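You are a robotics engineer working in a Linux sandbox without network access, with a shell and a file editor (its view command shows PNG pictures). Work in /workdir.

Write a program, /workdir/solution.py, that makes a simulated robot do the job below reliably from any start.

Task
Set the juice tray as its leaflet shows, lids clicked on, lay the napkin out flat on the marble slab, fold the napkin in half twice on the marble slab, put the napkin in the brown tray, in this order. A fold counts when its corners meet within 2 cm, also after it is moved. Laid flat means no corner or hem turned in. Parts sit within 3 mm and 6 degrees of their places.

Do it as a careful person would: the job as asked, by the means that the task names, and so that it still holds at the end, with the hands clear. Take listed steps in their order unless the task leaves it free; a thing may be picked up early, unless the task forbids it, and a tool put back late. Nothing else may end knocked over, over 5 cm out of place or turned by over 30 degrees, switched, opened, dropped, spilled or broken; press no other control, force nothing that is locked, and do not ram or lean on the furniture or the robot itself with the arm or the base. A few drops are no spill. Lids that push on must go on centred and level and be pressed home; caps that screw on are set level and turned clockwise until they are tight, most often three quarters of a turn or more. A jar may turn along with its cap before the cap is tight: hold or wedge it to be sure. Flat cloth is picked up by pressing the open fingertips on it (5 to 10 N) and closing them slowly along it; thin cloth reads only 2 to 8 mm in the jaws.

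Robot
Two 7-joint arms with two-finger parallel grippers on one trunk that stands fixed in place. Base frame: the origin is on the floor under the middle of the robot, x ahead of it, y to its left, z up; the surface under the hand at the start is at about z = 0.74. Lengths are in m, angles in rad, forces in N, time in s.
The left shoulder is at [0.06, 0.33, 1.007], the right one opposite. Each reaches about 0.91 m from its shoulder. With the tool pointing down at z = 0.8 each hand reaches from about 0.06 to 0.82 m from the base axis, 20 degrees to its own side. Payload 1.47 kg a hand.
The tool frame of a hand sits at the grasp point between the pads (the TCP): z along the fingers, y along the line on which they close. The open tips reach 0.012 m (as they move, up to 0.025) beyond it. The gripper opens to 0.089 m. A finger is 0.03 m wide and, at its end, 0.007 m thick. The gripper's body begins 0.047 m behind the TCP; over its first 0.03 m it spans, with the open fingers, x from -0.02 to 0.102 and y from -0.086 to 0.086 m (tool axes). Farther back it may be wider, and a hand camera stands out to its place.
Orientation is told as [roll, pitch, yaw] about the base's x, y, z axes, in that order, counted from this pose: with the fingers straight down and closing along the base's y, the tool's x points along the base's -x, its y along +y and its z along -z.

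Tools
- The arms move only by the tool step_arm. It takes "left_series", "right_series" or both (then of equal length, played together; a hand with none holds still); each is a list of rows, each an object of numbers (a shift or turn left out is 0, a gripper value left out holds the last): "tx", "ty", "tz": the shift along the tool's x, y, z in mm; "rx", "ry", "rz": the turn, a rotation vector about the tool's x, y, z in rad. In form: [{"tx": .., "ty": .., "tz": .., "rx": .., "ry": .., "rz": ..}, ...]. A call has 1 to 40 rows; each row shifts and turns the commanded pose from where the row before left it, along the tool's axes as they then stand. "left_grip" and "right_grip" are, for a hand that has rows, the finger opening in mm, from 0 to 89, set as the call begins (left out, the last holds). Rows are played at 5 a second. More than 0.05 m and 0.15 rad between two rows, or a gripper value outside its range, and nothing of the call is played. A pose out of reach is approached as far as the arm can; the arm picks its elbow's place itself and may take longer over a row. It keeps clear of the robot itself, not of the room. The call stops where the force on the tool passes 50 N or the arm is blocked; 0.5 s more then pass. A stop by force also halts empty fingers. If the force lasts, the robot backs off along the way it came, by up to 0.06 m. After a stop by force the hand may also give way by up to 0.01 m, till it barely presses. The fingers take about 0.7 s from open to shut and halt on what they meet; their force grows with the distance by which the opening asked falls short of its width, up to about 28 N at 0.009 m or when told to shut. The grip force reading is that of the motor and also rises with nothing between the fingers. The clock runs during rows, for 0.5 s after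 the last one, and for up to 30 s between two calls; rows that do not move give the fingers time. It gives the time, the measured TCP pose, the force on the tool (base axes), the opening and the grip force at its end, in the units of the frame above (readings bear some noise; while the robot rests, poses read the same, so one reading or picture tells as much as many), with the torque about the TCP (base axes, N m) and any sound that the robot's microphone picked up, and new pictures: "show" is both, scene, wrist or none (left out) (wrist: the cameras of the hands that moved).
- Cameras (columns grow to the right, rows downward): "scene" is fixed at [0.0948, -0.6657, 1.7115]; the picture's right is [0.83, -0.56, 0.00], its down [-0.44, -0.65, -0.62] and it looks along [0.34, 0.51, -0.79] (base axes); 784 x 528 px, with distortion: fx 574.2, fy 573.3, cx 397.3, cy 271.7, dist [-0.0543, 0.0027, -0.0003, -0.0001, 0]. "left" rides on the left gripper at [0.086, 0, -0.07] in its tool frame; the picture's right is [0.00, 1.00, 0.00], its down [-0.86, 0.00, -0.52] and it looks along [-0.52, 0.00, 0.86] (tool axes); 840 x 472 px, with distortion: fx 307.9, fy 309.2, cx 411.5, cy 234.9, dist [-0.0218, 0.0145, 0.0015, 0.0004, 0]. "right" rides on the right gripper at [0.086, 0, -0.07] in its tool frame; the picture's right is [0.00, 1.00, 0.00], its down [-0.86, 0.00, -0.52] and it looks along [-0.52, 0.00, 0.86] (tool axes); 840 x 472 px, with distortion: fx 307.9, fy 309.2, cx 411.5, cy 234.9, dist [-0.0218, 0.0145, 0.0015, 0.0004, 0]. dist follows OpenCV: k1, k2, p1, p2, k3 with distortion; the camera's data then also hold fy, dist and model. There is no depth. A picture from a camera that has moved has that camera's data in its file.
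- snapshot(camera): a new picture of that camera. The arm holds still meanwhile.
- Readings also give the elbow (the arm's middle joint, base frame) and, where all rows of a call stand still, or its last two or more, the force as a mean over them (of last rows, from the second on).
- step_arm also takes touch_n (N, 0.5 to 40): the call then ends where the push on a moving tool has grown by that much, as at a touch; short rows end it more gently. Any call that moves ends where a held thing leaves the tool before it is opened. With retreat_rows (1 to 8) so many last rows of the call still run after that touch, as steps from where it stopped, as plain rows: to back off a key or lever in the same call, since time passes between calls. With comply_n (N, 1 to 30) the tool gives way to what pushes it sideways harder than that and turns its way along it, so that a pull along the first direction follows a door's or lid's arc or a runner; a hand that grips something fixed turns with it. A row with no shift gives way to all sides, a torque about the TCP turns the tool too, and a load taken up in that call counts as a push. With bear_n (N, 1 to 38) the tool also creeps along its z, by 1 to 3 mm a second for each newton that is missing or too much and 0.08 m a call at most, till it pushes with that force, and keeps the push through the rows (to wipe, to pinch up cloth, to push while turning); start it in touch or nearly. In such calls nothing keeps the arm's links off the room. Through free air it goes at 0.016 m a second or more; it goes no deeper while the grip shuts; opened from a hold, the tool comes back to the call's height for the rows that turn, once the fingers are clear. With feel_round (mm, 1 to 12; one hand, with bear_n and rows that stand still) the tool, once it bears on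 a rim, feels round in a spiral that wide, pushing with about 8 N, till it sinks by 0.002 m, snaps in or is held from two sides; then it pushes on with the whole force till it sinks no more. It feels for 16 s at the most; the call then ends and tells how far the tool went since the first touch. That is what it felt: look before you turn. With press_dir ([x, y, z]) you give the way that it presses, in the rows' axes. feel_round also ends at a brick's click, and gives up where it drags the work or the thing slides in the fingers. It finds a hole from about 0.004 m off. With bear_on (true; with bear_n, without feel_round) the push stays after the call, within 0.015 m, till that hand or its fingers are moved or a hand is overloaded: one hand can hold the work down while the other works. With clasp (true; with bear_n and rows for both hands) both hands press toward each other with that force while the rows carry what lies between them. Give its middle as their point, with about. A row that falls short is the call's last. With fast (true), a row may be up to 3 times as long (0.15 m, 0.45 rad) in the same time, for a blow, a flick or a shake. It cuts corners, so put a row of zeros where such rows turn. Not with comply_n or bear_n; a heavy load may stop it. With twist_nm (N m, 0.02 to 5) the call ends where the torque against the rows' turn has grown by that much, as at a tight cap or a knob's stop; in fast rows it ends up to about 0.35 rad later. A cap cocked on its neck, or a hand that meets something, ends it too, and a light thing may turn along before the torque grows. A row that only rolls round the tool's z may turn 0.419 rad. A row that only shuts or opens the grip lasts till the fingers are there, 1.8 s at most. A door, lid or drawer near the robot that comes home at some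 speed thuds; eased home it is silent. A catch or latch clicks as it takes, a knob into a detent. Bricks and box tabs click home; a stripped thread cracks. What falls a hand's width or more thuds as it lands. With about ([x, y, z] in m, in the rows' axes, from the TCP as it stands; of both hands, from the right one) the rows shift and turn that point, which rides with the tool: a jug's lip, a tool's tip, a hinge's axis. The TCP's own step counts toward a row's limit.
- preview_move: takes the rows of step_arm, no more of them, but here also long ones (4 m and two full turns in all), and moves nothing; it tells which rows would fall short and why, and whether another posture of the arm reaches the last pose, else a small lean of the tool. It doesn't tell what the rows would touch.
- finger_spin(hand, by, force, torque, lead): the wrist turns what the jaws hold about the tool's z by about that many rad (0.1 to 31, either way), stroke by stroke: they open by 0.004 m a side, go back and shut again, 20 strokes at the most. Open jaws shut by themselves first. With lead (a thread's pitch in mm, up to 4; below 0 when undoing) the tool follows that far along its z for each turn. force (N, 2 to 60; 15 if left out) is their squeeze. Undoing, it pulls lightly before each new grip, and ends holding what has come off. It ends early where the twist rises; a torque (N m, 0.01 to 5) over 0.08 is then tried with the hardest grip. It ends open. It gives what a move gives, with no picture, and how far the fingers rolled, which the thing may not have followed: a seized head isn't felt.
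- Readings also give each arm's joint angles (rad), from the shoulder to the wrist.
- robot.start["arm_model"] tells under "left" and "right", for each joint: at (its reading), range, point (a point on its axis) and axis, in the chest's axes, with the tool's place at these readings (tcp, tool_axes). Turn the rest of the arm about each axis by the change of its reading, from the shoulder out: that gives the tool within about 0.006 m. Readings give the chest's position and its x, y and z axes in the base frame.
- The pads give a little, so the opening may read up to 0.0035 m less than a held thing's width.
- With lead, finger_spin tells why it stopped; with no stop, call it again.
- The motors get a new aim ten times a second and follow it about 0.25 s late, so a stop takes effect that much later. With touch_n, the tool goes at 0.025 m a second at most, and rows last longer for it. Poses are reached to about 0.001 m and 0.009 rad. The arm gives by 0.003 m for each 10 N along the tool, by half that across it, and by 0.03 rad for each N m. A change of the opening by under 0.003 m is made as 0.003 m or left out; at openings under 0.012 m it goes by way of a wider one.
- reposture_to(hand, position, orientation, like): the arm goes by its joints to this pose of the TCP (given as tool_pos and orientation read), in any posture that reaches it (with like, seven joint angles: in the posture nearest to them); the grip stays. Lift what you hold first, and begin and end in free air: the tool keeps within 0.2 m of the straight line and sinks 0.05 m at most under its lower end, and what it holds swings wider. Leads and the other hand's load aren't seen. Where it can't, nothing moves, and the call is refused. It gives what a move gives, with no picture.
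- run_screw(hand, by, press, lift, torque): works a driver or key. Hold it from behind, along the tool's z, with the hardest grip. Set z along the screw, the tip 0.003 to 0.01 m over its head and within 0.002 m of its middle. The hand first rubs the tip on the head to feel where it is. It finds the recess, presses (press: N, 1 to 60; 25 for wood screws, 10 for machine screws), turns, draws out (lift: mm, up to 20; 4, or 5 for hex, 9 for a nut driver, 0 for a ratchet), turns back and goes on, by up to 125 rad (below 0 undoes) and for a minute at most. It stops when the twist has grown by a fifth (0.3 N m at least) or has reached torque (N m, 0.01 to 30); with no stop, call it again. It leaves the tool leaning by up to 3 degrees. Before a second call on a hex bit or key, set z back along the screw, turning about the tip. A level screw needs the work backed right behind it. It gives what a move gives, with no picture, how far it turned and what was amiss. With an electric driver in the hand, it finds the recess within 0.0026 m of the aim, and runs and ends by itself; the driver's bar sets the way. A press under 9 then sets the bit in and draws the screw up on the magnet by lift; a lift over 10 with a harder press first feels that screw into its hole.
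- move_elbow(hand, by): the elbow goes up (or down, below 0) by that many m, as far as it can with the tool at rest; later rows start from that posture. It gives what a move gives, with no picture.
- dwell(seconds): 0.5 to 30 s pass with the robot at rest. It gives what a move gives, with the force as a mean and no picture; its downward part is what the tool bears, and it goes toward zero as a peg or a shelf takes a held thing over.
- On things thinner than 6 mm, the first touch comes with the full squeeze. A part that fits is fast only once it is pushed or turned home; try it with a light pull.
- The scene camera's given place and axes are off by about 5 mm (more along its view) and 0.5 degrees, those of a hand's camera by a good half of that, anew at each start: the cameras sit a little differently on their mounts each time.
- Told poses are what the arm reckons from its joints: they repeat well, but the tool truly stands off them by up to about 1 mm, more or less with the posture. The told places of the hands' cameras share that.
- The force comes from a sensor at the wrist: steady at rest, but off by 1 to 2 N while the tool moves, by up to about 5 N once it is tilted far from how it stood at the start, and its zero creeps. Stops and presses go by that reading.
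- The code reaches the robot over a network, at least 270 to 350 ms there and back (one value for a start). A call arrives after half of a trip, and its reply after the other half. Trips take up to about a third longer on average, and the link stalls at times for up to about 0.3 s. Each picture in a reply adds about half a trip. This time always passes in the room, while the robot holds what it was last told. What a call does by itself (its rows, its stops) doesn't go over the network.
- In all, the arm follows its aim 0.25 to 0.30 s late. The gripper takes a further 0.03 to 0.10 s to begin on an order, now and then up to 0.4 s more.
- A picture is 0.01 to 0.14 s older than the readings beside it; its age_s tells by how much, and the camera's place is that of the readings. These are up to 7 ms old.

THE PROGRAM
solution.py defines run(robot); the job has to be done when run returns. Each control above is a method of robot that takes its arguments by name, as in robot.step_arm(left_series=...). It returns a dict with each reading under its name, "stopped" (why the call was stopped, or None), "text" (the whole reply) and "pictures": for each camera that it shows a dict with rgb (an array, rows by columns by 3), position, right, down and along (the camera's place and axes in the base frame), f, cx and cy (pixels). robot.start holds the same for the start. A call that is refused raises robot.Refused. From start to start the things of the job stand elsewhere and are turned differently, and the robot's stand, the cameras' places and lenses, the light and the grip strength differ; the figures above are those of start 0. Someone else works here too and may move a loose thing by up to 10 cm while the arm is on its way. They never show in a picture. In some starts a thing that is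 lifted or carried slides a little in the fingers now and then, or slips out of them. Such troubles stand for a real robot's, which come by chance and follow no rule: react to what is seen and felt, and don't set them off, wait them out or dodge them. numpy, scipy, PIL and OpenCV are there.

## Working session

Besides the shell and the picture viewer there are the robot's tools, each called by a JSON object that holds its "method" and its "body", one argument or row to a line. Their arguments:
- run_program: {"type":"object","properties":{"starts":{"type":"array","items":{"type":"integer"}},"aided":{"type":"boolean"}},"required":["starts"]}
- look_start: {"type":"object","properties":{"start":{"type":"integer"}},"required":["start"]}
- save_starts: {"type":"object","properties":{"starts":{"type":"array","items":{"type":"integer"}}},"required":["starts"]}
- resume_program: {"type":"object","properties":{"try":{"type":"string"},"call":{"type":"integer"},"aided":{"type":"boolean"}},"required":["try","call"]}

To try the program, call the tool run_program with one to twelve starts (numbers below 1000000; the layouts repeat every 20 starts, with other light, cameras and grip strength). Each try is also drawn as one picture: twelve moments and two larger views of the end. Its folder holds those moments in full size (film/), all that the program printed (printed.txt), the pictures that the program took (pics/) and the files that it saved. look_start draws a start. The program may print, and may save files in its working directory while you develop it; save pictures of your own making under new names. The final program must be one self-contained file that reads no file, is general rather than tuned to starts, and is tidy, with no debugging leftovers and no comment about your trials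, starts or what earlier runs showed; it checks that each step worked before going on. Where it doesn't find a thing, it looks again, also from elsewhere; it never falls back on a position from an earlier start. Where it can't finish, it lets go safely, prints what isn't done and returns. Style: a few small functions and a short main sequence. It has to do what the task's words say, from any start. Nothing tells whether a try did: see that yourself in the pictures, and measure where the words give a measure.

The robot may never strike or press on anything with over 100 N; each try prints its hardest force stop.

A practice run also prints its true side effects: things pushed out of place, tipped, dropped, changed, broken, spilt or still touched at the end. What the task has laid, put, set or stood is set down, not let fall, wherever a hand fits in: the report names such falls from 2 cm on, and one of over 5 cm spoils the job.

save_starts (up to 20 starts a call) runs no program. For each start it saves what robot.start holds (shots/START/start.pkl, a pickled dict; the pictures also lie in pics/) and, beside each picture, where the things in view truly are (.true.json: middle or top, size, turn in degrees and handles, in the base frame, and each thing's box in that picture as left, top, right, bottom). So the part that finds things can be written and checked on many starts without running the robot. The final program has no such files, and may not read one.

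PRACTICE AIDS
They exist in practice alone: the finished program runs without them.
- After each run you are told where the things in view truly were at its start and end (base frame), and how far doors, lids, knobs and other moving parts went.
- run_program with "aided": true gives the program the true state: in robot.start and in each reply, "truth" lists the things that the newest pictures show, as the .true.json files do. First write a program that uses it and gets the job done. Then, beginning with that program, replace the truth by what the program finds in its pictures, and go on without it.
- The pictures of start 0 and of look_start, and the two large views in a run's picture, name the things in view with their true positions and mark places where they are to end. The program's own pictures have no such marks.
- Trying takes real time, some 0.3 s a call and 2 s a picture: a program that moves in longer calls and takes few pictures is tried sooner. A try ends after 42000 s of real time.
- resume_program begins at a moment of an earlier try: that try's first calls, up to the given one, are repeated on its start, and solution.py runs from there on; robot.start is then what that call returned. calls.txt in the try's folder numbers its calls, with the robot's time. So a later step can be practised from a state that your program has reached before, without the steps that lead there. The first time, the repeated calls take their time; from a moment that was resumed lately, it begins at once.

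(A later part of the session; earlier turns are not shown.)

```bash
cd /workdir && ls && ls good dev | head -120 && wc -l src/*.py
```

```text
dev
good
pics
runs
shots
solution.py
src
start0
dev:
__pycache__
asm.py
calib.py
cl.py
core.py
ct.py
d_napkin_v1.py
data.py
dbg.py
dn.py
edge.py
f1.py
f2.py
fd.py
fl.py
fo.py
fv.py
geo.py
hd.py
hs.py
hs2.py
hs3.py
hs4.py
ht.py
ih.py
ih2.py
ih3.py
ih4.py
ih5.py
ih6.py
kin.py
last.sh
layouts.py
lib.py
log.txt
m1.png
m2.png
mkstate.py
mont.py
n1.py
n2.py
n3.py
n4.py
nv.py
o1.py
o2.py
off.py
orth.py
ortho.py
pics.py
pv.py
s1.py
s2.py
s3.py
s4.py
s5.py
s6.py
s7.py
s8.py
sh.py
sh2.py
sm.py
sol.py
state.json
t1.py
tb.py
tb2.py
tcal.py
wr.py
x_cl.py
x_d.py
x_d2.py
x_f.py
x_g.py
x_off.py
x_t.py

good:
sol_054.py
src_054
src_057
  213 src/a_core.py
  183 src/b_see.py
   12 src/build.py
  503 src/c_tray.py
  451 src/d_napkin.py
   95 src/hooks.py
   17 src/z_main.py
 1474 total
```

```bash
cd /workdir && cat src/a_core.py
```

```text
"""Sets the juice tray, then lays the napkin flat, folds it twice and puts it in the tray."""
from dataclasses import dataclass
from functools import cached_property

import cv2
import numpy as np
from scipy import ndimage
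from scipy.optimize import least_squares
from scipy.spatial.transform import Rotation

TABLE = 0.74
TIP = 0.025                       # nearly shut fingertips beyond the TCP
OPEN = 0.089
SHOULDER = {"left": np.array([0.06, 0.33]), "right": np.array([0.06, -0.33])}
FINGERS_DOWN = np.diag([-1.0, 1.0, -1.0])
UP = np.array([0.0, 0.0, 1.0])


class Trouble(Exception):
    """A step that could not be done."""


class Slipped(Exception):
    """The fingers have lost what they should hold."""


# ---------------------------------------------------------------- geometry

def vec(*values):
    return np.array(values, float)


def at(xy, z):
    return vec(xy[0], xy[1], z)


def unit(v):
    return v / (np.linalg.norm(v, axis=-1, keepdims=True) + 1e-12)


def apart(a, b):
    return np.linalg.norm((a - b)[..., :2], axis=-1)


def heading(v):
    return np.arctan2(v[1], v[0])


def towards(angle):
    return vec(np.cos(angle), np.sin(angle))


def wrapped(angle):
    return heading(towards(angle))


def turned(rotvec):
    return Rotation.from_rotvec(rotvec).as_matrix()


def turn_between(first, second):
    return Rotation.from_matrix(first.T @ second).as_rotvec()


def frame(yaw, lean=(0, 0)):
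    """Tool axes for a yaw, with the fingers leaning along the level vector lean (rad)."""
    return turned([lean[1], -lean[0], 0]) @ turned(yaw * UP) @ FINGERS_DOWN


def yaw_and_lean(axes):
    lean = unit(axes[:2, 2]) * np.arctan2(np.linalg.norm(axes[:2, 2]), -axes[2, 2])
    return heading(-(turned([-lean[1], lean[0], 0]) @ axes)[:, 0]), lean


def bearing(hand, position):
    return heading(position[:2] - SHOULDER[hand])


def wrist_turn(hand, position, yaw):
    """The yaw counted from the arm's own direction; the wrist cannot pass through 0."""
    return (yaw - bearing(hand, position)) % (2 * np.pi)


def tipped(tip, axes):
    """The pose that puts the fingertips at tip."""
    return tip - TIP * axes[:, 2], axes


def reaching(hand, tip, yaw, lean=(0, 0)):
    """The pose that puts the fingertips at tip, leaning out or in as far as the arm needs."""
    out = unit(tip[:2] - SHOULDER[hand])
    for extra in sorted(np.arange(-0.5, 1.0, 0.025), key=abs):
        axes = frame(yaw, np.array(lean) + extra * out)
        wrist = tip - 0.289 * axes[:, 2] - at(SHOULDER[hand], 1.007)
        if np.linalg.norm(wrist) < 0.69 and np.linalg.norm(wrist[:2]) > 0.232:
            break
    return tipped(tip, axes)


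def lattice(low, high, step, z):
    """Points of a level rectangle; rows run along x and columns along y."""
    x, y = np.meshgrid(np.arange(low[0], high[0], step), np.arange(low[1], high[1], step), indexing="ij")
    return np.stack([x, y, np.full_like(x, z)], -1)


def combinations(*ranges):
    """All rows of numbers from ranges round zero, each given as the count of steps to either side and their size."""
    values = [np.arange(-count, count + 1) * step for count, step in ranges]
    return np.stack(np.meshgrid(*values), -1).reshape(-1, len(ranges))


def lookup(points, pixels):
    """The points of a lattice at pixels (column, row) of a picture drawn on it."""
    return points[0, 0] + np.asarray(pixels, float) @ (np.array([points[0, 1], points[1, 0]]) - points[0, 0])


# ---------------------------------------------------------------- the robot

class Rig:
    """Keeps the commanded pose of both hands, and how their cameras are mounted."""

    def __init__(self, robot):
        self.robot, self.state, self.snaps = robot, robot.start, 0
        self.aim = {hand: self.pose(hand) for hand in SHOULDER}
        self.mount = {}

    def pose(self, hand):
        axes = Rotation.from_euler("xyz", self.state[hand + "_orientation"]).as_matrix() @ FINGERS_DOWN
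        return np.array(self.state[hand + "_tool_pos"]), axes

    def width(self, hand):
        return self.state[hand + "_grip_width"]

    def force(self, hand):
        return np.array(self.state[hand + "_force"])

    def rows(self, paths, step):
        """Cuts the hands' ways into rows of equal number."""
        rows = {hand: [] for hand in paths}
        now = {hand: self.aim[hand] for hand in paths}
        for goals in zip(*paths.values()):
            legs = {hand: (position - now[hand][0], turn_between(now[hand][1], axes))
                    for hand, (position, axes) in zip(paths, goals)}
            count = 1 + int(max(max(np.linalg.norm(shift) / step, np.linalg.norm(turn) / 0.14)
                                for shift, turn in legs.values()))
            for hand, (shift, turn) in legs.items():
                for i in range(count):
                    values = np.r_[1000 * shift @ now[hand][1] @ turned(turn * i / count), turn] / count
                    rows[hand].append(dict(zip(("tx", "ty", "tz", "rx", "ry", "rz"), values.tolist())))
            now = dict(zip(paths, goals))
        return rows

    def move(self, paths, grip=None, step=0.045, hold=0, **options):
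        """Leads hands through lists of (position, axes); tells whether they got to the end."""
        rows = {hand: series + [{"tx": 0.0}] * hold for hand, series in self.rows(paths, step).items()}
        grips = {} if grip is None else {hand + "_grip": 1000 * float(min(grip, OPEN)) for hand in paths}
        for first in range(0, len(next(iter(rows.values()))), 40):
            series = {hand + "_series": rows[hand][first:first + 40] for hand in paths}
            self.state = self.robot.step_arm(**series, **grips, **options)
            self.snaps += "snap" in str(self.state.get("heard"))
            cut = self.state["stopped"] or any("out of reach" in key for key in self.state)
            if cut:
                break
        for hand, path in paths.items():
            self.track(hand, *path[-1], cut, "bear_n" in options)
        return not cut

    def track(self, hand, position, axes, cut, crept):
        """Draws the aim toward the readings: wholly after a stop, gently in free air, not under load."""
        shift, turn = self.pose(hand)[0] - position, turn_between(axes, self.pose(hand)[1])
        free = np.linalg.norm(self.force(hand)) < 4
        follow = 1 if cut or crept or free and np.linalg.norm(shift) > 0.003 else 0.3 * free
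        swing = 1 if cut or free and np.linalg.norm(turn) > 0.02 else 0.3 * free
        self.aim[hand] = position + follow * shift, axes @ turned(swing * turn)

    def shift(self, hands, by=(0, 0, 0), **options):
        return self.move({hand: [(self.aim[hand][0] + by, self.aim[hand][1])] for hand in hands}, **options)

    def rise(self, hand, z, **options):
        return self.shift([hand], max(z - self.aim[hand][0][2], 0) * UP, **options)

    def go(self, hand, pose, **options):
        """Goes straight to a pose, turning the wrist the way round that its joint allows."""
        ends = []
        for position, axes in (self.aim[hand], pose):
            yaw, lean = yaw_and_lean(axes)
            ends.append(np.r_[position, wrist_turn(hand, position, yaw), lean])
        way = [(p[:3], frame(bearing(hand, p) + p[3], p[4:])) for p in np.linspace(*ends, 5)[1:]]
        return self.move({hand: way}, **options)

    def reposture(self, hand, position, turn):
        """Goes by the joints to an upright pose, with the elbow up and the wrist not flipped."""
        yaw = wrapped(bearing(hand, position) + turn)
        side, out = np.sign(SHOULDER[hand][1]), 3.5 * (apart(position[:2], SHOULDER[hand]) - 0.47)
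        like = vec(-side * bearing(hand, position), out, 0, 1.9 - out, 0, 1.25, side * (turn - np.pi))
        try:
            self.state = self.robot.reposture_to(hand=hand, position=position.tolist(),
                                                 orientation=[0, 0, float(yaw)], like=like.tolist())
            self.aim[hand] = self.pose(hand) if self.state["stopped"] else (position, frame(yaw))
        except self.robot.Refused:
            self.go(hand, (position, frame(yaw)))

    def park(self, hand):
        self.rise(hand, 0.98)
        self.reposture(hand, at(SHOULDER[hand] * (1, 1.6) + (0.27, 0), 1.02), np.pi)

    def look(self, hand, pose=None):
        if pose is not None:
            self.go(hand, pose)
        picture, (position, axes) = self.robot.snapshot(camera=hand)["pictures"][hand], self.pose(hand)
        told = np.transpose([picture["right"], picture["down"], picture["along"]])
        self.mount.setdefault(hand, np.r_[(picture["position"] - position) @ axes, turn_between(axes, told)])
        return View(picture, (position, axes), self.mount[hand])
```

```bash
cd /workdir && cat src/b_see.py
```

```text
# ---------------------------------------------------------------- seeing

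class View:
    """A hand camera's picture, with the tool's pose and the camera's mount on it (place, rotation vector)."""

    def __init__(self, picture, pose, mount):
        self.picture, self.pose, self.rgb = picture, pose, picture["rgb"]
        self.origin, self.axes = pose[0] + pose[1] @ mount[:3], pose[1] @ turned(mount[3:])
        self.lens = np.array([[picture["f"], 0, picture["cx"]], [0, picture["fy"], picture["cy"]], [0, 0, 1]])
        self.dist = np.array(picture["dist"], float)

    def pixels(self, points):
        x, y, depth = np.moveaxis((points - self.origin) @ self.axes, -1, 0).astype(np.float32)
        x, y = x / np.maximum(depth, 1e-3), y / np.maximum(depth, 1e-3)
        k1, k2, p1, p2, k3 = self.dist.tolist()
        (fx, _, cx), (_, fy, cy) = self.lens[:2].tolist()
        r2 = np.minimum(x * x + y * y, 4)
        gain = 1 + r2 * (k1 + r2 * (k2 + r2 * k3)) + 2 * p1 * y + 2 * p2 * x
        return np.stack([(x * gain + p2 * r2) * fx + cx, (y * gain + p1 * r2) * fy + cy], -1)

    def shows(self, pixels, rows=1.0):
        height, width = self.rgb.shape[:2]
        return ((pixels > 2) & (pixels < (width - 3, rows * height - 3))).all(-1)

    def on_table(self, pixels):
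        flat = cv2.undistortPoints(np.array(pixels, float).reshape(-1, 1, 2), self.lens, self.dist)[:, 0]
        rays = np.c_[flat, np.ones(len(flat))] @ self.axes.T
        return self.origin[:2] + rays[:, :2] * ((TABLE - self.origin[2]) / rays[:, 2:])

    def colours(self, points):
        """The colours at a table of points, and which of them lie in the picture above the fingers."""
        pixels = self.pixels(points)
        return cv2.remap(self.rgb, pixels, None, cv2.INTER_LINEAR) + 1.0, self.shows(pixels, 0.6)

    @cached_property
    def edges(self):
        """For each pixel, how clear an edge lies there, as a vector at twice the angle of its normal."""
        smooth = cv2.GaussianBlur(np.log(self.rgb.astype(np.float32) + 25), (0, 0), 0.8)
        gx, gy = (cv2.Sobel(smooth, -1, *order, scale=0.125) for order in ((1, 0), (0, 1)))
        energy = (gx * gx + gy * gy).sum(-1)
        doubled = np.dstack([(gx * gx - gy * gy).sum(-1), 2 * (gx * gy).sum(-1)])
        return doubled / (0.6 * energy + 1.2 * cv2.GaussianBlur(energy, (0, 0), 3) + 4e-4)[..., None]

    def posed(self, shape, bases, axis):
        """A shape's strokes at each of the bases; a round thing turns its front to the camera."""
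        side = unit(np.cross(axis, self.origin - bases))
        frames = np.stack(np.broadcast_arrays(np.cross(side, axis), side, axis), -2)
        return (shape.reshape(-1, 3) @ frames + bases[:, None]).reshape(len(bases), -1, 2, 3)

    def match(self, shape, bases, axis=UP):
        """For each base, how well the picture's edges follow the shape, and how much of it is in view."""
        ends = self.pixels(self.posed(shape, bases, axis))
        middle, run = (ends[:, :, 0] + ends[:, :, 1]) / 2, ends[:, :, 1] - ends[:, :, 0]
        edge, x, y = cv2.remap(self.edges, middle, None, cv2.INTER_LINEAR), run[..., 0], run[..., 1]
        along = (edge[..., 0] * (y * y - x * x) - edge[..., 1] * 2 * x * y) / (x * x + y * y + 1e-6)
        return along.mean(1), self.shows(middle).mean(1)


def line(start, end, count):
    """Short strokes, as pairs of points, spread from start to end."""
    knots = np.linspace(start, end, count + 1)
    return np.stack([0.6 * knots[:-1] + 0.4 * knots[1:], 0.4 * knots[:-1] + 0.6 * knots[1:]], 1)


def wound(strokes):
    """Strokes in m from strokes given as radius (mm), height (mm) and angle from the front."""
    radius, height, angle = np.moveaxis(strokes, -1, 0)
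    return np.stack([radius * np.cos(angle), radius * np.sin(angle), height], -1) / 1000


def circle(radius, height, count, span=np.pi):
    return wound(line((radius, height, -span), (radius, height, span), count))


def arc(radius, height, count):
    return circle(radius, height, count, 1.25)


def flanks(low, high, count):
    return np.concatenate([wound(line((*low, angle), (*high, angle), count)) for angle in (-1.45, 1.45)])


def scan(views, shape, points):
    """The points of a lattice where a shape fits the views best, each with its score, the best first."""
    total = seen = 0
    for view in views:
        fit, shown = np.array([view.match(shape, row) for row in points]).swapaxes(0, 1)
        total, seen = total + ndimage.maximum_filter(fit, 3), seen + shown
    total = ndimage.gaussian_filter(total / np.maximum(seen, min(len(views), 2)), 0.6)
    peaks = total == ndimage.maximum_filter(total, 15)
    return sorted(zip(total[peaks], points[peaks]), key=lambda peak: -peak[0])[:8]


def refine(views, shape, base, reach, axis=UP):
    """The best fit of a shape within reach of base, and its score."""
    for half, step in ((reach, 0.0007), (0.001, 0.0002)):
        points = lattice(base - half, base + half, step, base[2]).reshape(-1, 3)
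        fit, seen = np.sum([view.match(shape, points, axis) for view in views], 0)
        scores = fit / np.maximum(seen, 1)
        base = points[scores.argmax()]
    return base, scores.max()


def veins(view, points):
    """The marble's pattern seen from straight above, and where it is seen."""
    top, seen = view.colours(points)
    steep = apart(points, view.origin) < 1.15 * (view.origin[2] - TABLE)
    pale = (top.min(-1) > 0.72 * top.max(-1)) & (top.mean(-1) > 50) & seen & steep
    grey = np.log(top.mean(-1))
    pattern = cv2.GaussianBlur(grey, (0, 0), 1.3) - cv2.GaussianBlur(grey, (0, 0), 6)
    return np.clip(128 + 900 * pattern, 0, 255).astype(np.uint8), ndimage.binary_erosion(pale, iterations=14)


def same_spots(views, points):
    """Spots of the marble that two views share: the views' numbers and the pixels in each."""
    maps = [veins(view, points) for view in views]
    for i, j in zip(*np.triu_indices(len(views), 1)):
        (first, seen), (second, also) = maps[i], maps[j]
        spots = cv2.goodFeaturesToTrack(first, 120, 0.03, 9, mask=(seen & also).astype(np.uint8), blockSize=11)
        if spots is not None:
            found = cv2.calcOpticalFlowPyrLK(first, second, spots, None, winSize=(31, 31), maxLevel=2)[0]
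            back = cv2.calcOpticalFlowPyrLK(second, first, found, None, winSize=(31, 31), maxLevel=2)[0]
            good = np.linalg.norm(back - spots, axis=-1) < 0.5
            if good.any():
                yield i, j, views[i].pixels(lookup(points, spots[good])), views[j].pixels(lookup(points, found[good]))


def remounted(views, mount):
    return [View(view.picture, view.pose, mount) for view in views]


def fit_mount(views, told, centre):
    """The camera's mount, near the told one, that makes its views of the marble agree."""
    def misfit(fix, pairs):
        tried = remounted(views, told + fix)
        gaps = [(tried[i].on_table(a) - tried[j].on_table(b)).ravel() for i, j, a, b in pairs]
        return 1000 * np.concatenate(gaps + [fix * np.repeat([0.08, 0.05], 3)] * 100)

    fix, points = np.zeros(6), lattice(centre - 0.22, centre + 0.22, 0.001, TABLE)
    for _ in range(3):
        pairs = list(same_spots(remounted(views, told + fix), points))
        fix = least_squares(misfit, fix, args=(pairs,), loss="soft_l1", f_scale=0.4, x_scale=0.003).x
    log('   mount', mm(fix, 1), 'n', sum(len(p[2]) for p in pairs), 'res', round(np.median(np.abs(misfit(fix, pairs))), 2), 'MOUNT', (told + fix).round(5).tolist())  #D
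    return told + fix


def calibrate(rig, hand, centre):
    """Corrects a hand's camera by turning it over the marble; gives the corrected views."""
    rig.reposture(hand, at(centre, 1.0), 2.1)
    rig.shift([hand], grip=OPEN)
    tag('marble')  #D
    views = [rig.look(hand, (at(centre, z), frame(bearing(hand, centre) + turn)))
             for z, turn in ((1.0, 2.1), (1.0, 4.2), (0.92, 5.2), (0.92, 3.1), (0.92, 1.0))]
    rig.mount[hand] = fit_mount(views, rig.mount[hand], centre)
    rig.park(hand)
    return remounted(views, rig.mount[hand])


def mosaic(views, points):
    """The median colour that the views show at the points of a lattice; grey where none shows them."""
    colours, seen = (np.array(each) for each in zip(*[view.colours(points) for view in views]))
    return np.ma.median(np.ma.array(colours, mask=np.repeat(~seen[..., None], 3, -1)), 0).filled(np.nan)


def find_slab(rig):
    """Corrects both hand cameras and gives the middle of the marble: a pale square amid yellow wood."""
    for centre in (vec(0.42, 0.17), vec(0.38, 0.06), vec(0.34, 0.24)):
        views = calibrate(rig, "left", centre) + calibrate(rig, "right", centre)
        score, middle = pale_square(views, centre)
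        log('   slab', round(score, 2), mm(middle))  #D
        if score > 0.3:
            return middle
    raise Trouble("the marble slab was not found")


def pale_square(views, centre):
    points = lattice(centre - 0.36, centre + 0.38, 0.002, TABLE)
    top = mosaic(views, points)
    pale = np.nan_to_num(np.clip((np.log(top[..., 2] / top[..., 0]) + 0.35) / 0.25, -1, 1))
    inside = np.maximum(*np.meshgrid(abs(np.arange(-90, 91)) - 82.5, abs(np.arange(-92, 93)) - 85, indexing="ij"))
    border = -np.sign(inside) * (abs(inside) < 7)
    fit = cv2.filter2D(pale, -1, border / abs(border).sum(), borderType=cv2.BORDER_CONSTANT)
    return fit.max(), points.reshape(-1, 3)[fit.argmax(), :2]
```

```bash
cd /workdir && sed -n 1,270p src/c_tray.py
```

```text
# ---------------------------------------------------------------- finding the tray's parts

@dataclass(eq=False)
class Kind:
    """A round thing: its edges, where its colour is read, its size and how it is held."""
    edges: np.ndarray
    skin: np.ndarray
    radius: float
    height: float
    foot: float = TABLE           # the level on which it stands at first
    grip: float = 0.0             # fingertips above its base
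    opening: float = 0.0
    sink: float = 0.0             # from clear above its place down into it


TRAY_FLOOR = 0.746
RING_SPACING = 0.0655
SHAKER = Kind(np.r_[circle(10, 53.5, 16), arc(14.7, 42, 8), arc(14.7, 49.5, 8), arc(15, 0, 10), flanks((15, 5), (15, 38), 4)],
              np.r_[arc(14.5, 15, 4), arc(14.5, 30, 4)], 0.015, 0.054, grip=0.026, opening=0.055, sink=0.036)
CUP = Kind(np.r_[circle(27, 85, 20), circle(23.7, 85, 20), arc(22.5, 0.5, 10), flanks((23, 10), (26.5, 75), 5)],
           np.r_[arc(25, 40, 8), circle(25.3, 85, 8), circle(22, 70, 8)], 0.027, 0.085, grip=0.055, opening=0.08, sink=0.036)
LID = Kind(np.r_[circle(28.8, 13.5, 24), arc(29, 6, 8), circle(10.8, 28, 14), arc(11, 14, 6), circle(4.75, 26, 10)],
           np.r_[circle(20, 14, 12), arc(11, 21, 4)], 0.029, 0.028, grip=0.0155, opening=0.045, sink=0.022)
STRAW = Kind(np.r_[circle(2.8, 145, 14), circle(4, 145, 6), flanks((4, 50), (4, 135), 6)],
             arc(4, 90, 4), 0.004, 0.145, foot=0.748, grip=0.117, opening=0.032, sink=0.125)
BEAKER = Kind(np.r_[circle(27, 55, 16), circle(24, 55, 16), flanks((24, 5), (27, 50), 3)], arc(25, 30, 6), 0.027, 0.055)
PUSHER = Kind(np.r_[circle(10.5, 82, 12), circle(20, 50, 14), flanks((13, 55), (13, 78), 3)], circle(7, 82, 6), 0.02, 0.082)
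WIDE_RING = Kind(np.r_[circle(29, 13, 20), circle(24.5, 11, 20)], circle(27, 13, 8), 0.029, 0.014, foot=TRAY_FLOOR)
SMALL_RING = Kind(np.r_[circle(20, 12, 16), circle(16, 8, 16)], circle(18, 13, 8), 0.02, 0.014, foot=TRAY_FLOOR)

ORANGE, GREEN, WHITE = vec(0.58, -1.1), vec(-0.45, -0.85), vec(0.17, -0.27)    # log of red and of blue over green
LOOSE = {"shaker": (SHAKER, WHITE), "orange cup": (CUP, ORANGE), "green cup": (CUP, GREEN),
         "orange lid": (LID, ORANGE), "green lid": (LID, GREEN), "first straw": (STRAW, None),
         "second straw": (STRAW, None), "beaker": (BEAKER, None), "pusher": (PUSHER, None)}
THINGS = {**LOOSE, "near ring": (WIDE_RING, None), "middle ring": (SMALL_RING, None), "far ring": (WIDE_RING, None)}

# The leaflet: each part, what it goes into or onto, and the level of its base there.
LEAFLET = (("shaker", "middle ring", TRAY_FLOOR), ("orange cup", "near ring", TRAY_FLOOR),
           ("green cup", "far ring", TRAY_FLOOR), ("orange lid", "orange cup", 0.825),
           ("green lid", "green cup", 0.825), ("first straw", "orange lid", 0.75), ("second straw", "green lid", 0.75))


def off_tint(colours, tint):
    red, green, blue = np.moveaxis(np.log(colours), -1, 0)
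    return np.hypot(red - green - tint[0], 0.5 * (blue - green - tint[1]))


def off_colour(views, name, base, axis=UP):
    """How far the colour of what is seen at base lies from that of the named thing."""
    kind, tint = THINGS[name]
    samples = [view.colours(view.posed(kind.skin, base[None], axis)[:, :, 0]) for view in views]
    samples = np.concatenate([colours[seen] for colours, seen in samples])
    return 0.0 if tint is None or not len(samples) else off_tint(np.median(samples, 0), tint)


@dataclass
class Fallen:
    """A part that no longer stands: how it looks and how it is stood up."""
    edges: list                   # as seen from sides between its top and its base
    on: np.ndarray                # where its colour is read
    beside: np.ndarray            # where the ground's is
    grip: float                   # where it is held, from its base
    swing: float                  # how far the hand may pitch to stand it on the table
    rocks_back: float             # the tilt from which it stands up by itself
    rest: float = np.pi / 2       # the tilt at which it lies still


GREY = vec(0.02, -0.14)
LID_SIDE = np.r_[arc(29, 6, 10), arc(29, 13.5, 10), arc(23.5, 0, 10), arc(10.8, 28, 6), flanks((10.8, 15), (10.8, 28), 3),
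                 flanks((29, 6), (29, 13.5), 2)]
LID_BELOW = np.r_[circle(29, 6, 24), circle(23.5, 0, 16), circle(20.5, 0, 14), circle(4.75, 6, 8), arc(29, 13.5, 8)]
FALLEN = {
    SHAKER: Fallen([np.r_[arc(10, 53.5, 4), arc(14.7, 49.5, 4), arc(15, 42, 8), arc(15, 0, 8), flanks((15, 2), (15, 42), 8)]],
                   flanks((9, 2), (9, 42), 6), flanks((19, 2), (19, 42), 6), 0.036, 1.3, 0.32),
    CUP: Fallen([np.r_[CUP.edges[:40:2], arc(27, 85, 6), arc(22.5, 0, 12), flanks((22.7, 3), (27, 82), 12)]],
                flanks((17, 3), (21, 82), 6), flanks((28, 3), (32, 82), 6), 0.055, 1.4, 0.3),
    LID: Fallen([LID.edges, LID_SIDE, LID_BELOW], circle(24, 10, 12), circle(34, 10, 12), 0.01, 1.3, 1.4, np.pi),
    STRAW: Fallen([np.r_[arc(4, 0, 3), arc(4, 145, 3), flanks((4, 0), (4, 145), 14)]],
                  flanks((1, 0), (1, 145), 10), flanks((8, 0), (8, 145), 10), 0.1, 1.62, 0.0)}


def tinge(view, name, points):
    """How far the colours at a table of points lie from that of the named part when it has fallen."""
    kind, tint = LOOSE[name]
    off = off_tint(view.colours(points)[0], tint if kind in (CUP, LID) else GREY)
    return np.where(view.shows(view.pixels(points), 0.8), np.minimum(off, 0.45), 0.3)


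def likeness(views, name, middles, axes):
    """How well the views bear out each pose of a part, by its edges and by its colour against the ground."""
    kind, total = LOOSE[name][0], 0
    looks, bases = FALLEN[kind], middles - axes * kind.height / 2
    for view in views:
        side = (len(looks.edges) * (1 + (unit(middles - view.origin) * axes).sum(-1)) / 2).astype(int)
        edges = np.choose(side, [view.match(shape, bases, axes)[0] for shape in looks.edges], mode="clip")
        own, ground = (tinge(view, name, view.posed(spots, bases, axes)[:, :, 0]) for spots in (looks.on, looks.beside))
        total += edges + ground.reshape(len(bases), 2, -1).mean(-1).min(-1) - 1.5 * own.mean(-1)
    return total / len(views)


def any_pose(views, name, area, others):
    """The best score, middle and axis of a part lying any way round: random poses at spots of its colour, refined."""
    kind, chance = LOOSE[name][0], np.random.default_rng(0)
    lowest, span = TABLE + min(kind.radius, kind.height / 2), 0.1 if kind is LID else 0.03
    spots = np.array([lattice(*area, 0.003, lowest + span * part ** 2) for part in np.linspace(0, 1, 12)])
    off = np.array([sum(tinge(view, name, level) for view in views) for level in spots])
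    off -= 0.5 * ndimage.uniform_filter(off, 3 + int(1000 * kind.radius), axes=(1, 2))
    for base, radius, top in others:
        off[(apart(spots, base) < radius + 0.003) & (spots[..., 2] < top)] = np.inf
    middles = spots.reshape(-1, 1, 3)[off.ravel().argsort()[:3000]].repeat(8, 1)
    axes = unit(chance.normal(size=middles.shape) * (1, 1, 1 if kind is LID else 0.15))
    axes[:, 0] = UP
    for spread in 0.012 * 0.87 ** np.arange(22):
        scores = likeness(views, name, middles.reshape(-1, 3), axes.reshape(-1, 3)).reshape(len(middles), -1)
        kept = np.argsort(-scores.max(1))[:min(4 + 2 * len(middles) // 3, 600)]
        middles, axes = (each[kept, scores.argmax(1)[kept], None] for each in (middles, axes))
        sizes = np.linspace(0, spread, 5000 // len(kept))[:, None]
        shift, turn, along, flip = np.split(sizes * chance.normal(size=(len(kept), len(sizes), 8)), (3, 6, 7), -1)
        middles = np.maximum(middles + shift + axes * along * kind.height / 0.05, (-np.inf, -np.inf, lowest - 0.001))
        axes = unit(axes + turn / max(kind.height / 2, kind.radius)) * np.where(flip > spread / 2, -1, 1)
    return scores.max(), middles[0, 0], axes[0, 0]


class Scene:
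    """Where the tray's parts and their neighbours stand, as the right hand's camera has seen them."""

    def __init__(self, rig, slab):
        self.rig, self.slab, self.places, self.tilted, self.set, self.surveys = rig, slab, {}, {}, [], 0
        self.area = slab + (-0.2, -0.78), slab + (0.3, -0.08)

    def overview(self):
        """Views along the table, from other sides each time."""
        swing = (0, 0.6, -0.6)[self.surveys % 3]
        self.surveys += 1
        self.rig.rise("right", 1.0)
        self.rig.reposture("right", at(self.slab + (0, -0.2), 1.05), 4.4)
        tag('survey')  #D
        return [self.rig.look("right", reaching("right", at(self.slab + (0, y), 1.03), yaw + swing))
                for y, yaw in ((-0.18, 4.71), (-0.45, 4.71), (-0.64, 1.57), (-0.38, 1.57))]

    def choose(self, name, views, peaks):
        """Takes the best of the peaks that has the thing's colour and is not another thing."""
        others = [self.places[other] for other in LOOSE if other != name and other in self.places]
        free = [(score - 0.25 * off_colour(views, name, base), base) for score, base in peaks
                if all(apart(base, other) > 0.02 for other in others)]
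        score, base = max(free, key=lambda peak: peak[0], default=(0, None))
        log('   choose', name, round(score, 2), mm(base), err(name, base), np.round(sorted([f[0] for f in free])[-3:-1], 2))  #D
        if score > 0.22:
            self.places[name] = at(base, TRAY_FLOOR) if self.is_on_tray(base) else base

    def is_on_tray(self, place):
        if "middle ring" not in self.places:
            return False
        middle, along = self.tray()
        return abs((place[:2] - middle) @ along) < 0.1 and -0.21 < (place[:2] - middle) @ (-along[1], along[0]) < 0.1

    def tray(self):
        """The middle of the tray's napkin compartment, and the direction of its row of rings."""
        along = unit((self.places["far ring"] - self.places["near ring"])[:2])
        return self.places["middle ring"][:2] + 0.1575 * vec(-along[1], along[0]), along

    def survey(self):
        """Finds the rings and all that has not been set yet."""
        views = self.overview()
        rings = scan(views, WIDE_RING.edges, lattice(*self.area, 0.002, TRAY_FLOOR))
        pairs = [(first + second, near, far) for first, near in rings for second, far in rings
                 if abs(apart(near, far) - 2 * RING_SPACING) < 0.008 and far[0] - near[0] > 0.1]
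        score, near, far = max(pairs, key=lambda pair: pair[0], default=(0, None, None))
        log('   rings', round(score, 2), near, far)  #D
        if score > 0.8:
            self.places.update({"near ring": near, "middle ring": (near + far) / 2, "far ring": far})
        wanted = [name for name in LOOSE if name not in self.set]
        self.places = {name: place for name, place in self.places.items() if name not in wanted}
        peaks = {kind: scan(views, kind.edges, lattice(*self.area, 0.002, kind.foot))
                 for kind in {LOOSE[name][0] for name in wanted}}
        for name in wanted:
            self.choose(name, views, peaks[LOOSE[name][0]])

    def search(self, name, centre):
        """Looks from three sides for a thing that has been moved or has fallen near a place."""
        centre, kind = centre[:2], LOOSE[name][0]
        area = centre - 0.16, np.minimum(centre + 0.16, self.slab + (0.25, 0.2))
        self.places.pop(name, None)
        self.rig.rise("right", 1.0)
        tag('search' + name)  #D
        yaws = bearing("right", centre) + vec(1.1, np.pi, 5.2)
        views = [self.rig.look("right", reaching("right", at(centre - 0.02 * towards(yaw), 0.98), yaw)) for yaw in yaws]
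        score, middle, axis = any_pose(views, name, area, self.obstacles(name))
        log('NOTE any', round(score, 2), mm(middle), 'tilt', round(np.degrees(np.arccos(axis[2]))), truth(name, middle))  #D
        if score > 0.5 and name not in self.set and (axis[2] < 0.98 or kind is LID):
            self.places[name] = middle - axis * kind.height / 2
            if axis[2] < 0.98:
                self.tilted[name] = axis
        else:
            self.choose(name, views, [peak for foot in {kind.foot, TABLE}
                                      for peak in scan(views, kind.edges, lattice(*area, 0.002, foot))])

    def sight(self, name, view, base, reach):
        """The place of a thing that the view shows upright within reach of base, or None."""
        found, score = refine([view], THINGS[name][0].edges, base, reach)
        log('   sight', name, round(score, 2), round(off_colour([view], name, found), 2), mm(found - base, 1), err(name, found))  #D
        return found if score - 0.45 * off_colour([view], name, found) ** 2 > 0.33 else None

    def measure(self, name, base, yaw):
        """Looks at a thing from straight above; gives its place, or None if it is not there."""
        self.rig.rise("right", 0.94)
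        tag('over' + name)  #D
        tip = base[:2] + 0.055 * towards(yaw)
        tip += max(0.235 - apart(tip, SHOULDER["right"]), 0) * unit(tip - SHOULDER["right"])
        return self.sight(name, self.rig.look("right", reaching("right", at(tip, 0.92), yaw)), base, 0.012)

    def locate(self, name, choose_yaw):
        """A thing's exact place and the yaw from which it was seen; searches anew where it is missing."""
        for attempt in range(6):
            if name in self.tilted:
                return self.places[name], None
            if name in self.places:
                yaw = choose_yaw(self.places[name])
                found = self.measure(name, self.places[name], yaw)
                if found is not None:
                    self.places[name] = found
                    return found, yaw
            if attempt == 0 and name in self.places and name in LOOSE:
                self.search(name, self.places[name])
            elif attempt in (2, 4) and name in LOOSE:
                self.search(name, any_pose(self.overview(), name, self.area, self.obstacles(name))[1])
            else:
                self.survey()
        raise Trouble(f"the {name} was not found")

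    def obstacles(self, but):
        return [(self.places[name], kind.radius, self.places[name][2] + kind.height)
                for name, (kind, _) in LOOSE.items() if name != but and name in self.places]

    def room(self, name, tip, yaw, opening):
        """The hand's distance from other things and from the leaflet, as boxes stacked over its fingertips."""
        half, forward, across, gaps = opening / 2, -towards(yaw), towards(yaw + np.pi / 2), [0.035]
        for back, front, wide, rise in ((-0.017, 0.017, half + 0.012, 0), (-0.02, 0.02, half + 0.042, 0.03),
                                        (-0.02, 0.102, 0.086, 0.07), (-0.042, 0.11, 0.086, 0.1)):
            for base, radius, top in self.obstacles(name):
                x, y = (base - tip)[:2] @ forward, (base - tip)[:2] @ across
                if top + 0.006 > tip[2] + rise:
                    gaps.append(np.hypot(max(back - x, x - front, 0), max(abs(y) - wide, 0)) - radius)
            farthest = tip[0] + max(back * forward[0], front * forward[0]) + wide * abs(across[0])
            gaps.append(self.slab[0] + 0.245 + 0.7 * (tip[2] + rise - TABLE) - farthest)
        return min(gaps)

    def best_yaw(self, name, base):
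        """The yaw that leaves the most room to hold the named part at base."""
        kind, (position, axes) = LOOSE[name][0], self.rig.aim["right"]
        now, out = wrist_turn("right", position, yaw_and_lean(axes)[0]), bearing("right", base)
        turns = [np.pi] if apart(base[:2], SHOULDER["right"]) < 0.232 else np.arange(0.6, 5.75, 0.13)
        rooms = [self.room(name, base + kind.grip * UP, out + turn, kind.opening) - 0.001 * abs(turn - now) for turn in turns]
        return out + turns[np.argmax(rooms)]


# ---------------------------------------------------------------- setting the tray

PADS = 0.012                      # the middle of the pads' grip beyond the TCP
BOSS = 0.0216                     # the width of a lid's boss
LYING_TURN, STANDING_TURN = 5.4, 4.4    # wrist turns that let the hand lean down to a part, and pitch up with it
NUDGES = [at(size * towards(2 * np.pi * i / count), 0)
          for size, count in ((0, 1), (0.0025, 5), (0.005, 9)) for i in range(count)]


def keep_hold(rig, hand, least):
    if rig.width(hand) < least:
        raise Slipped
```

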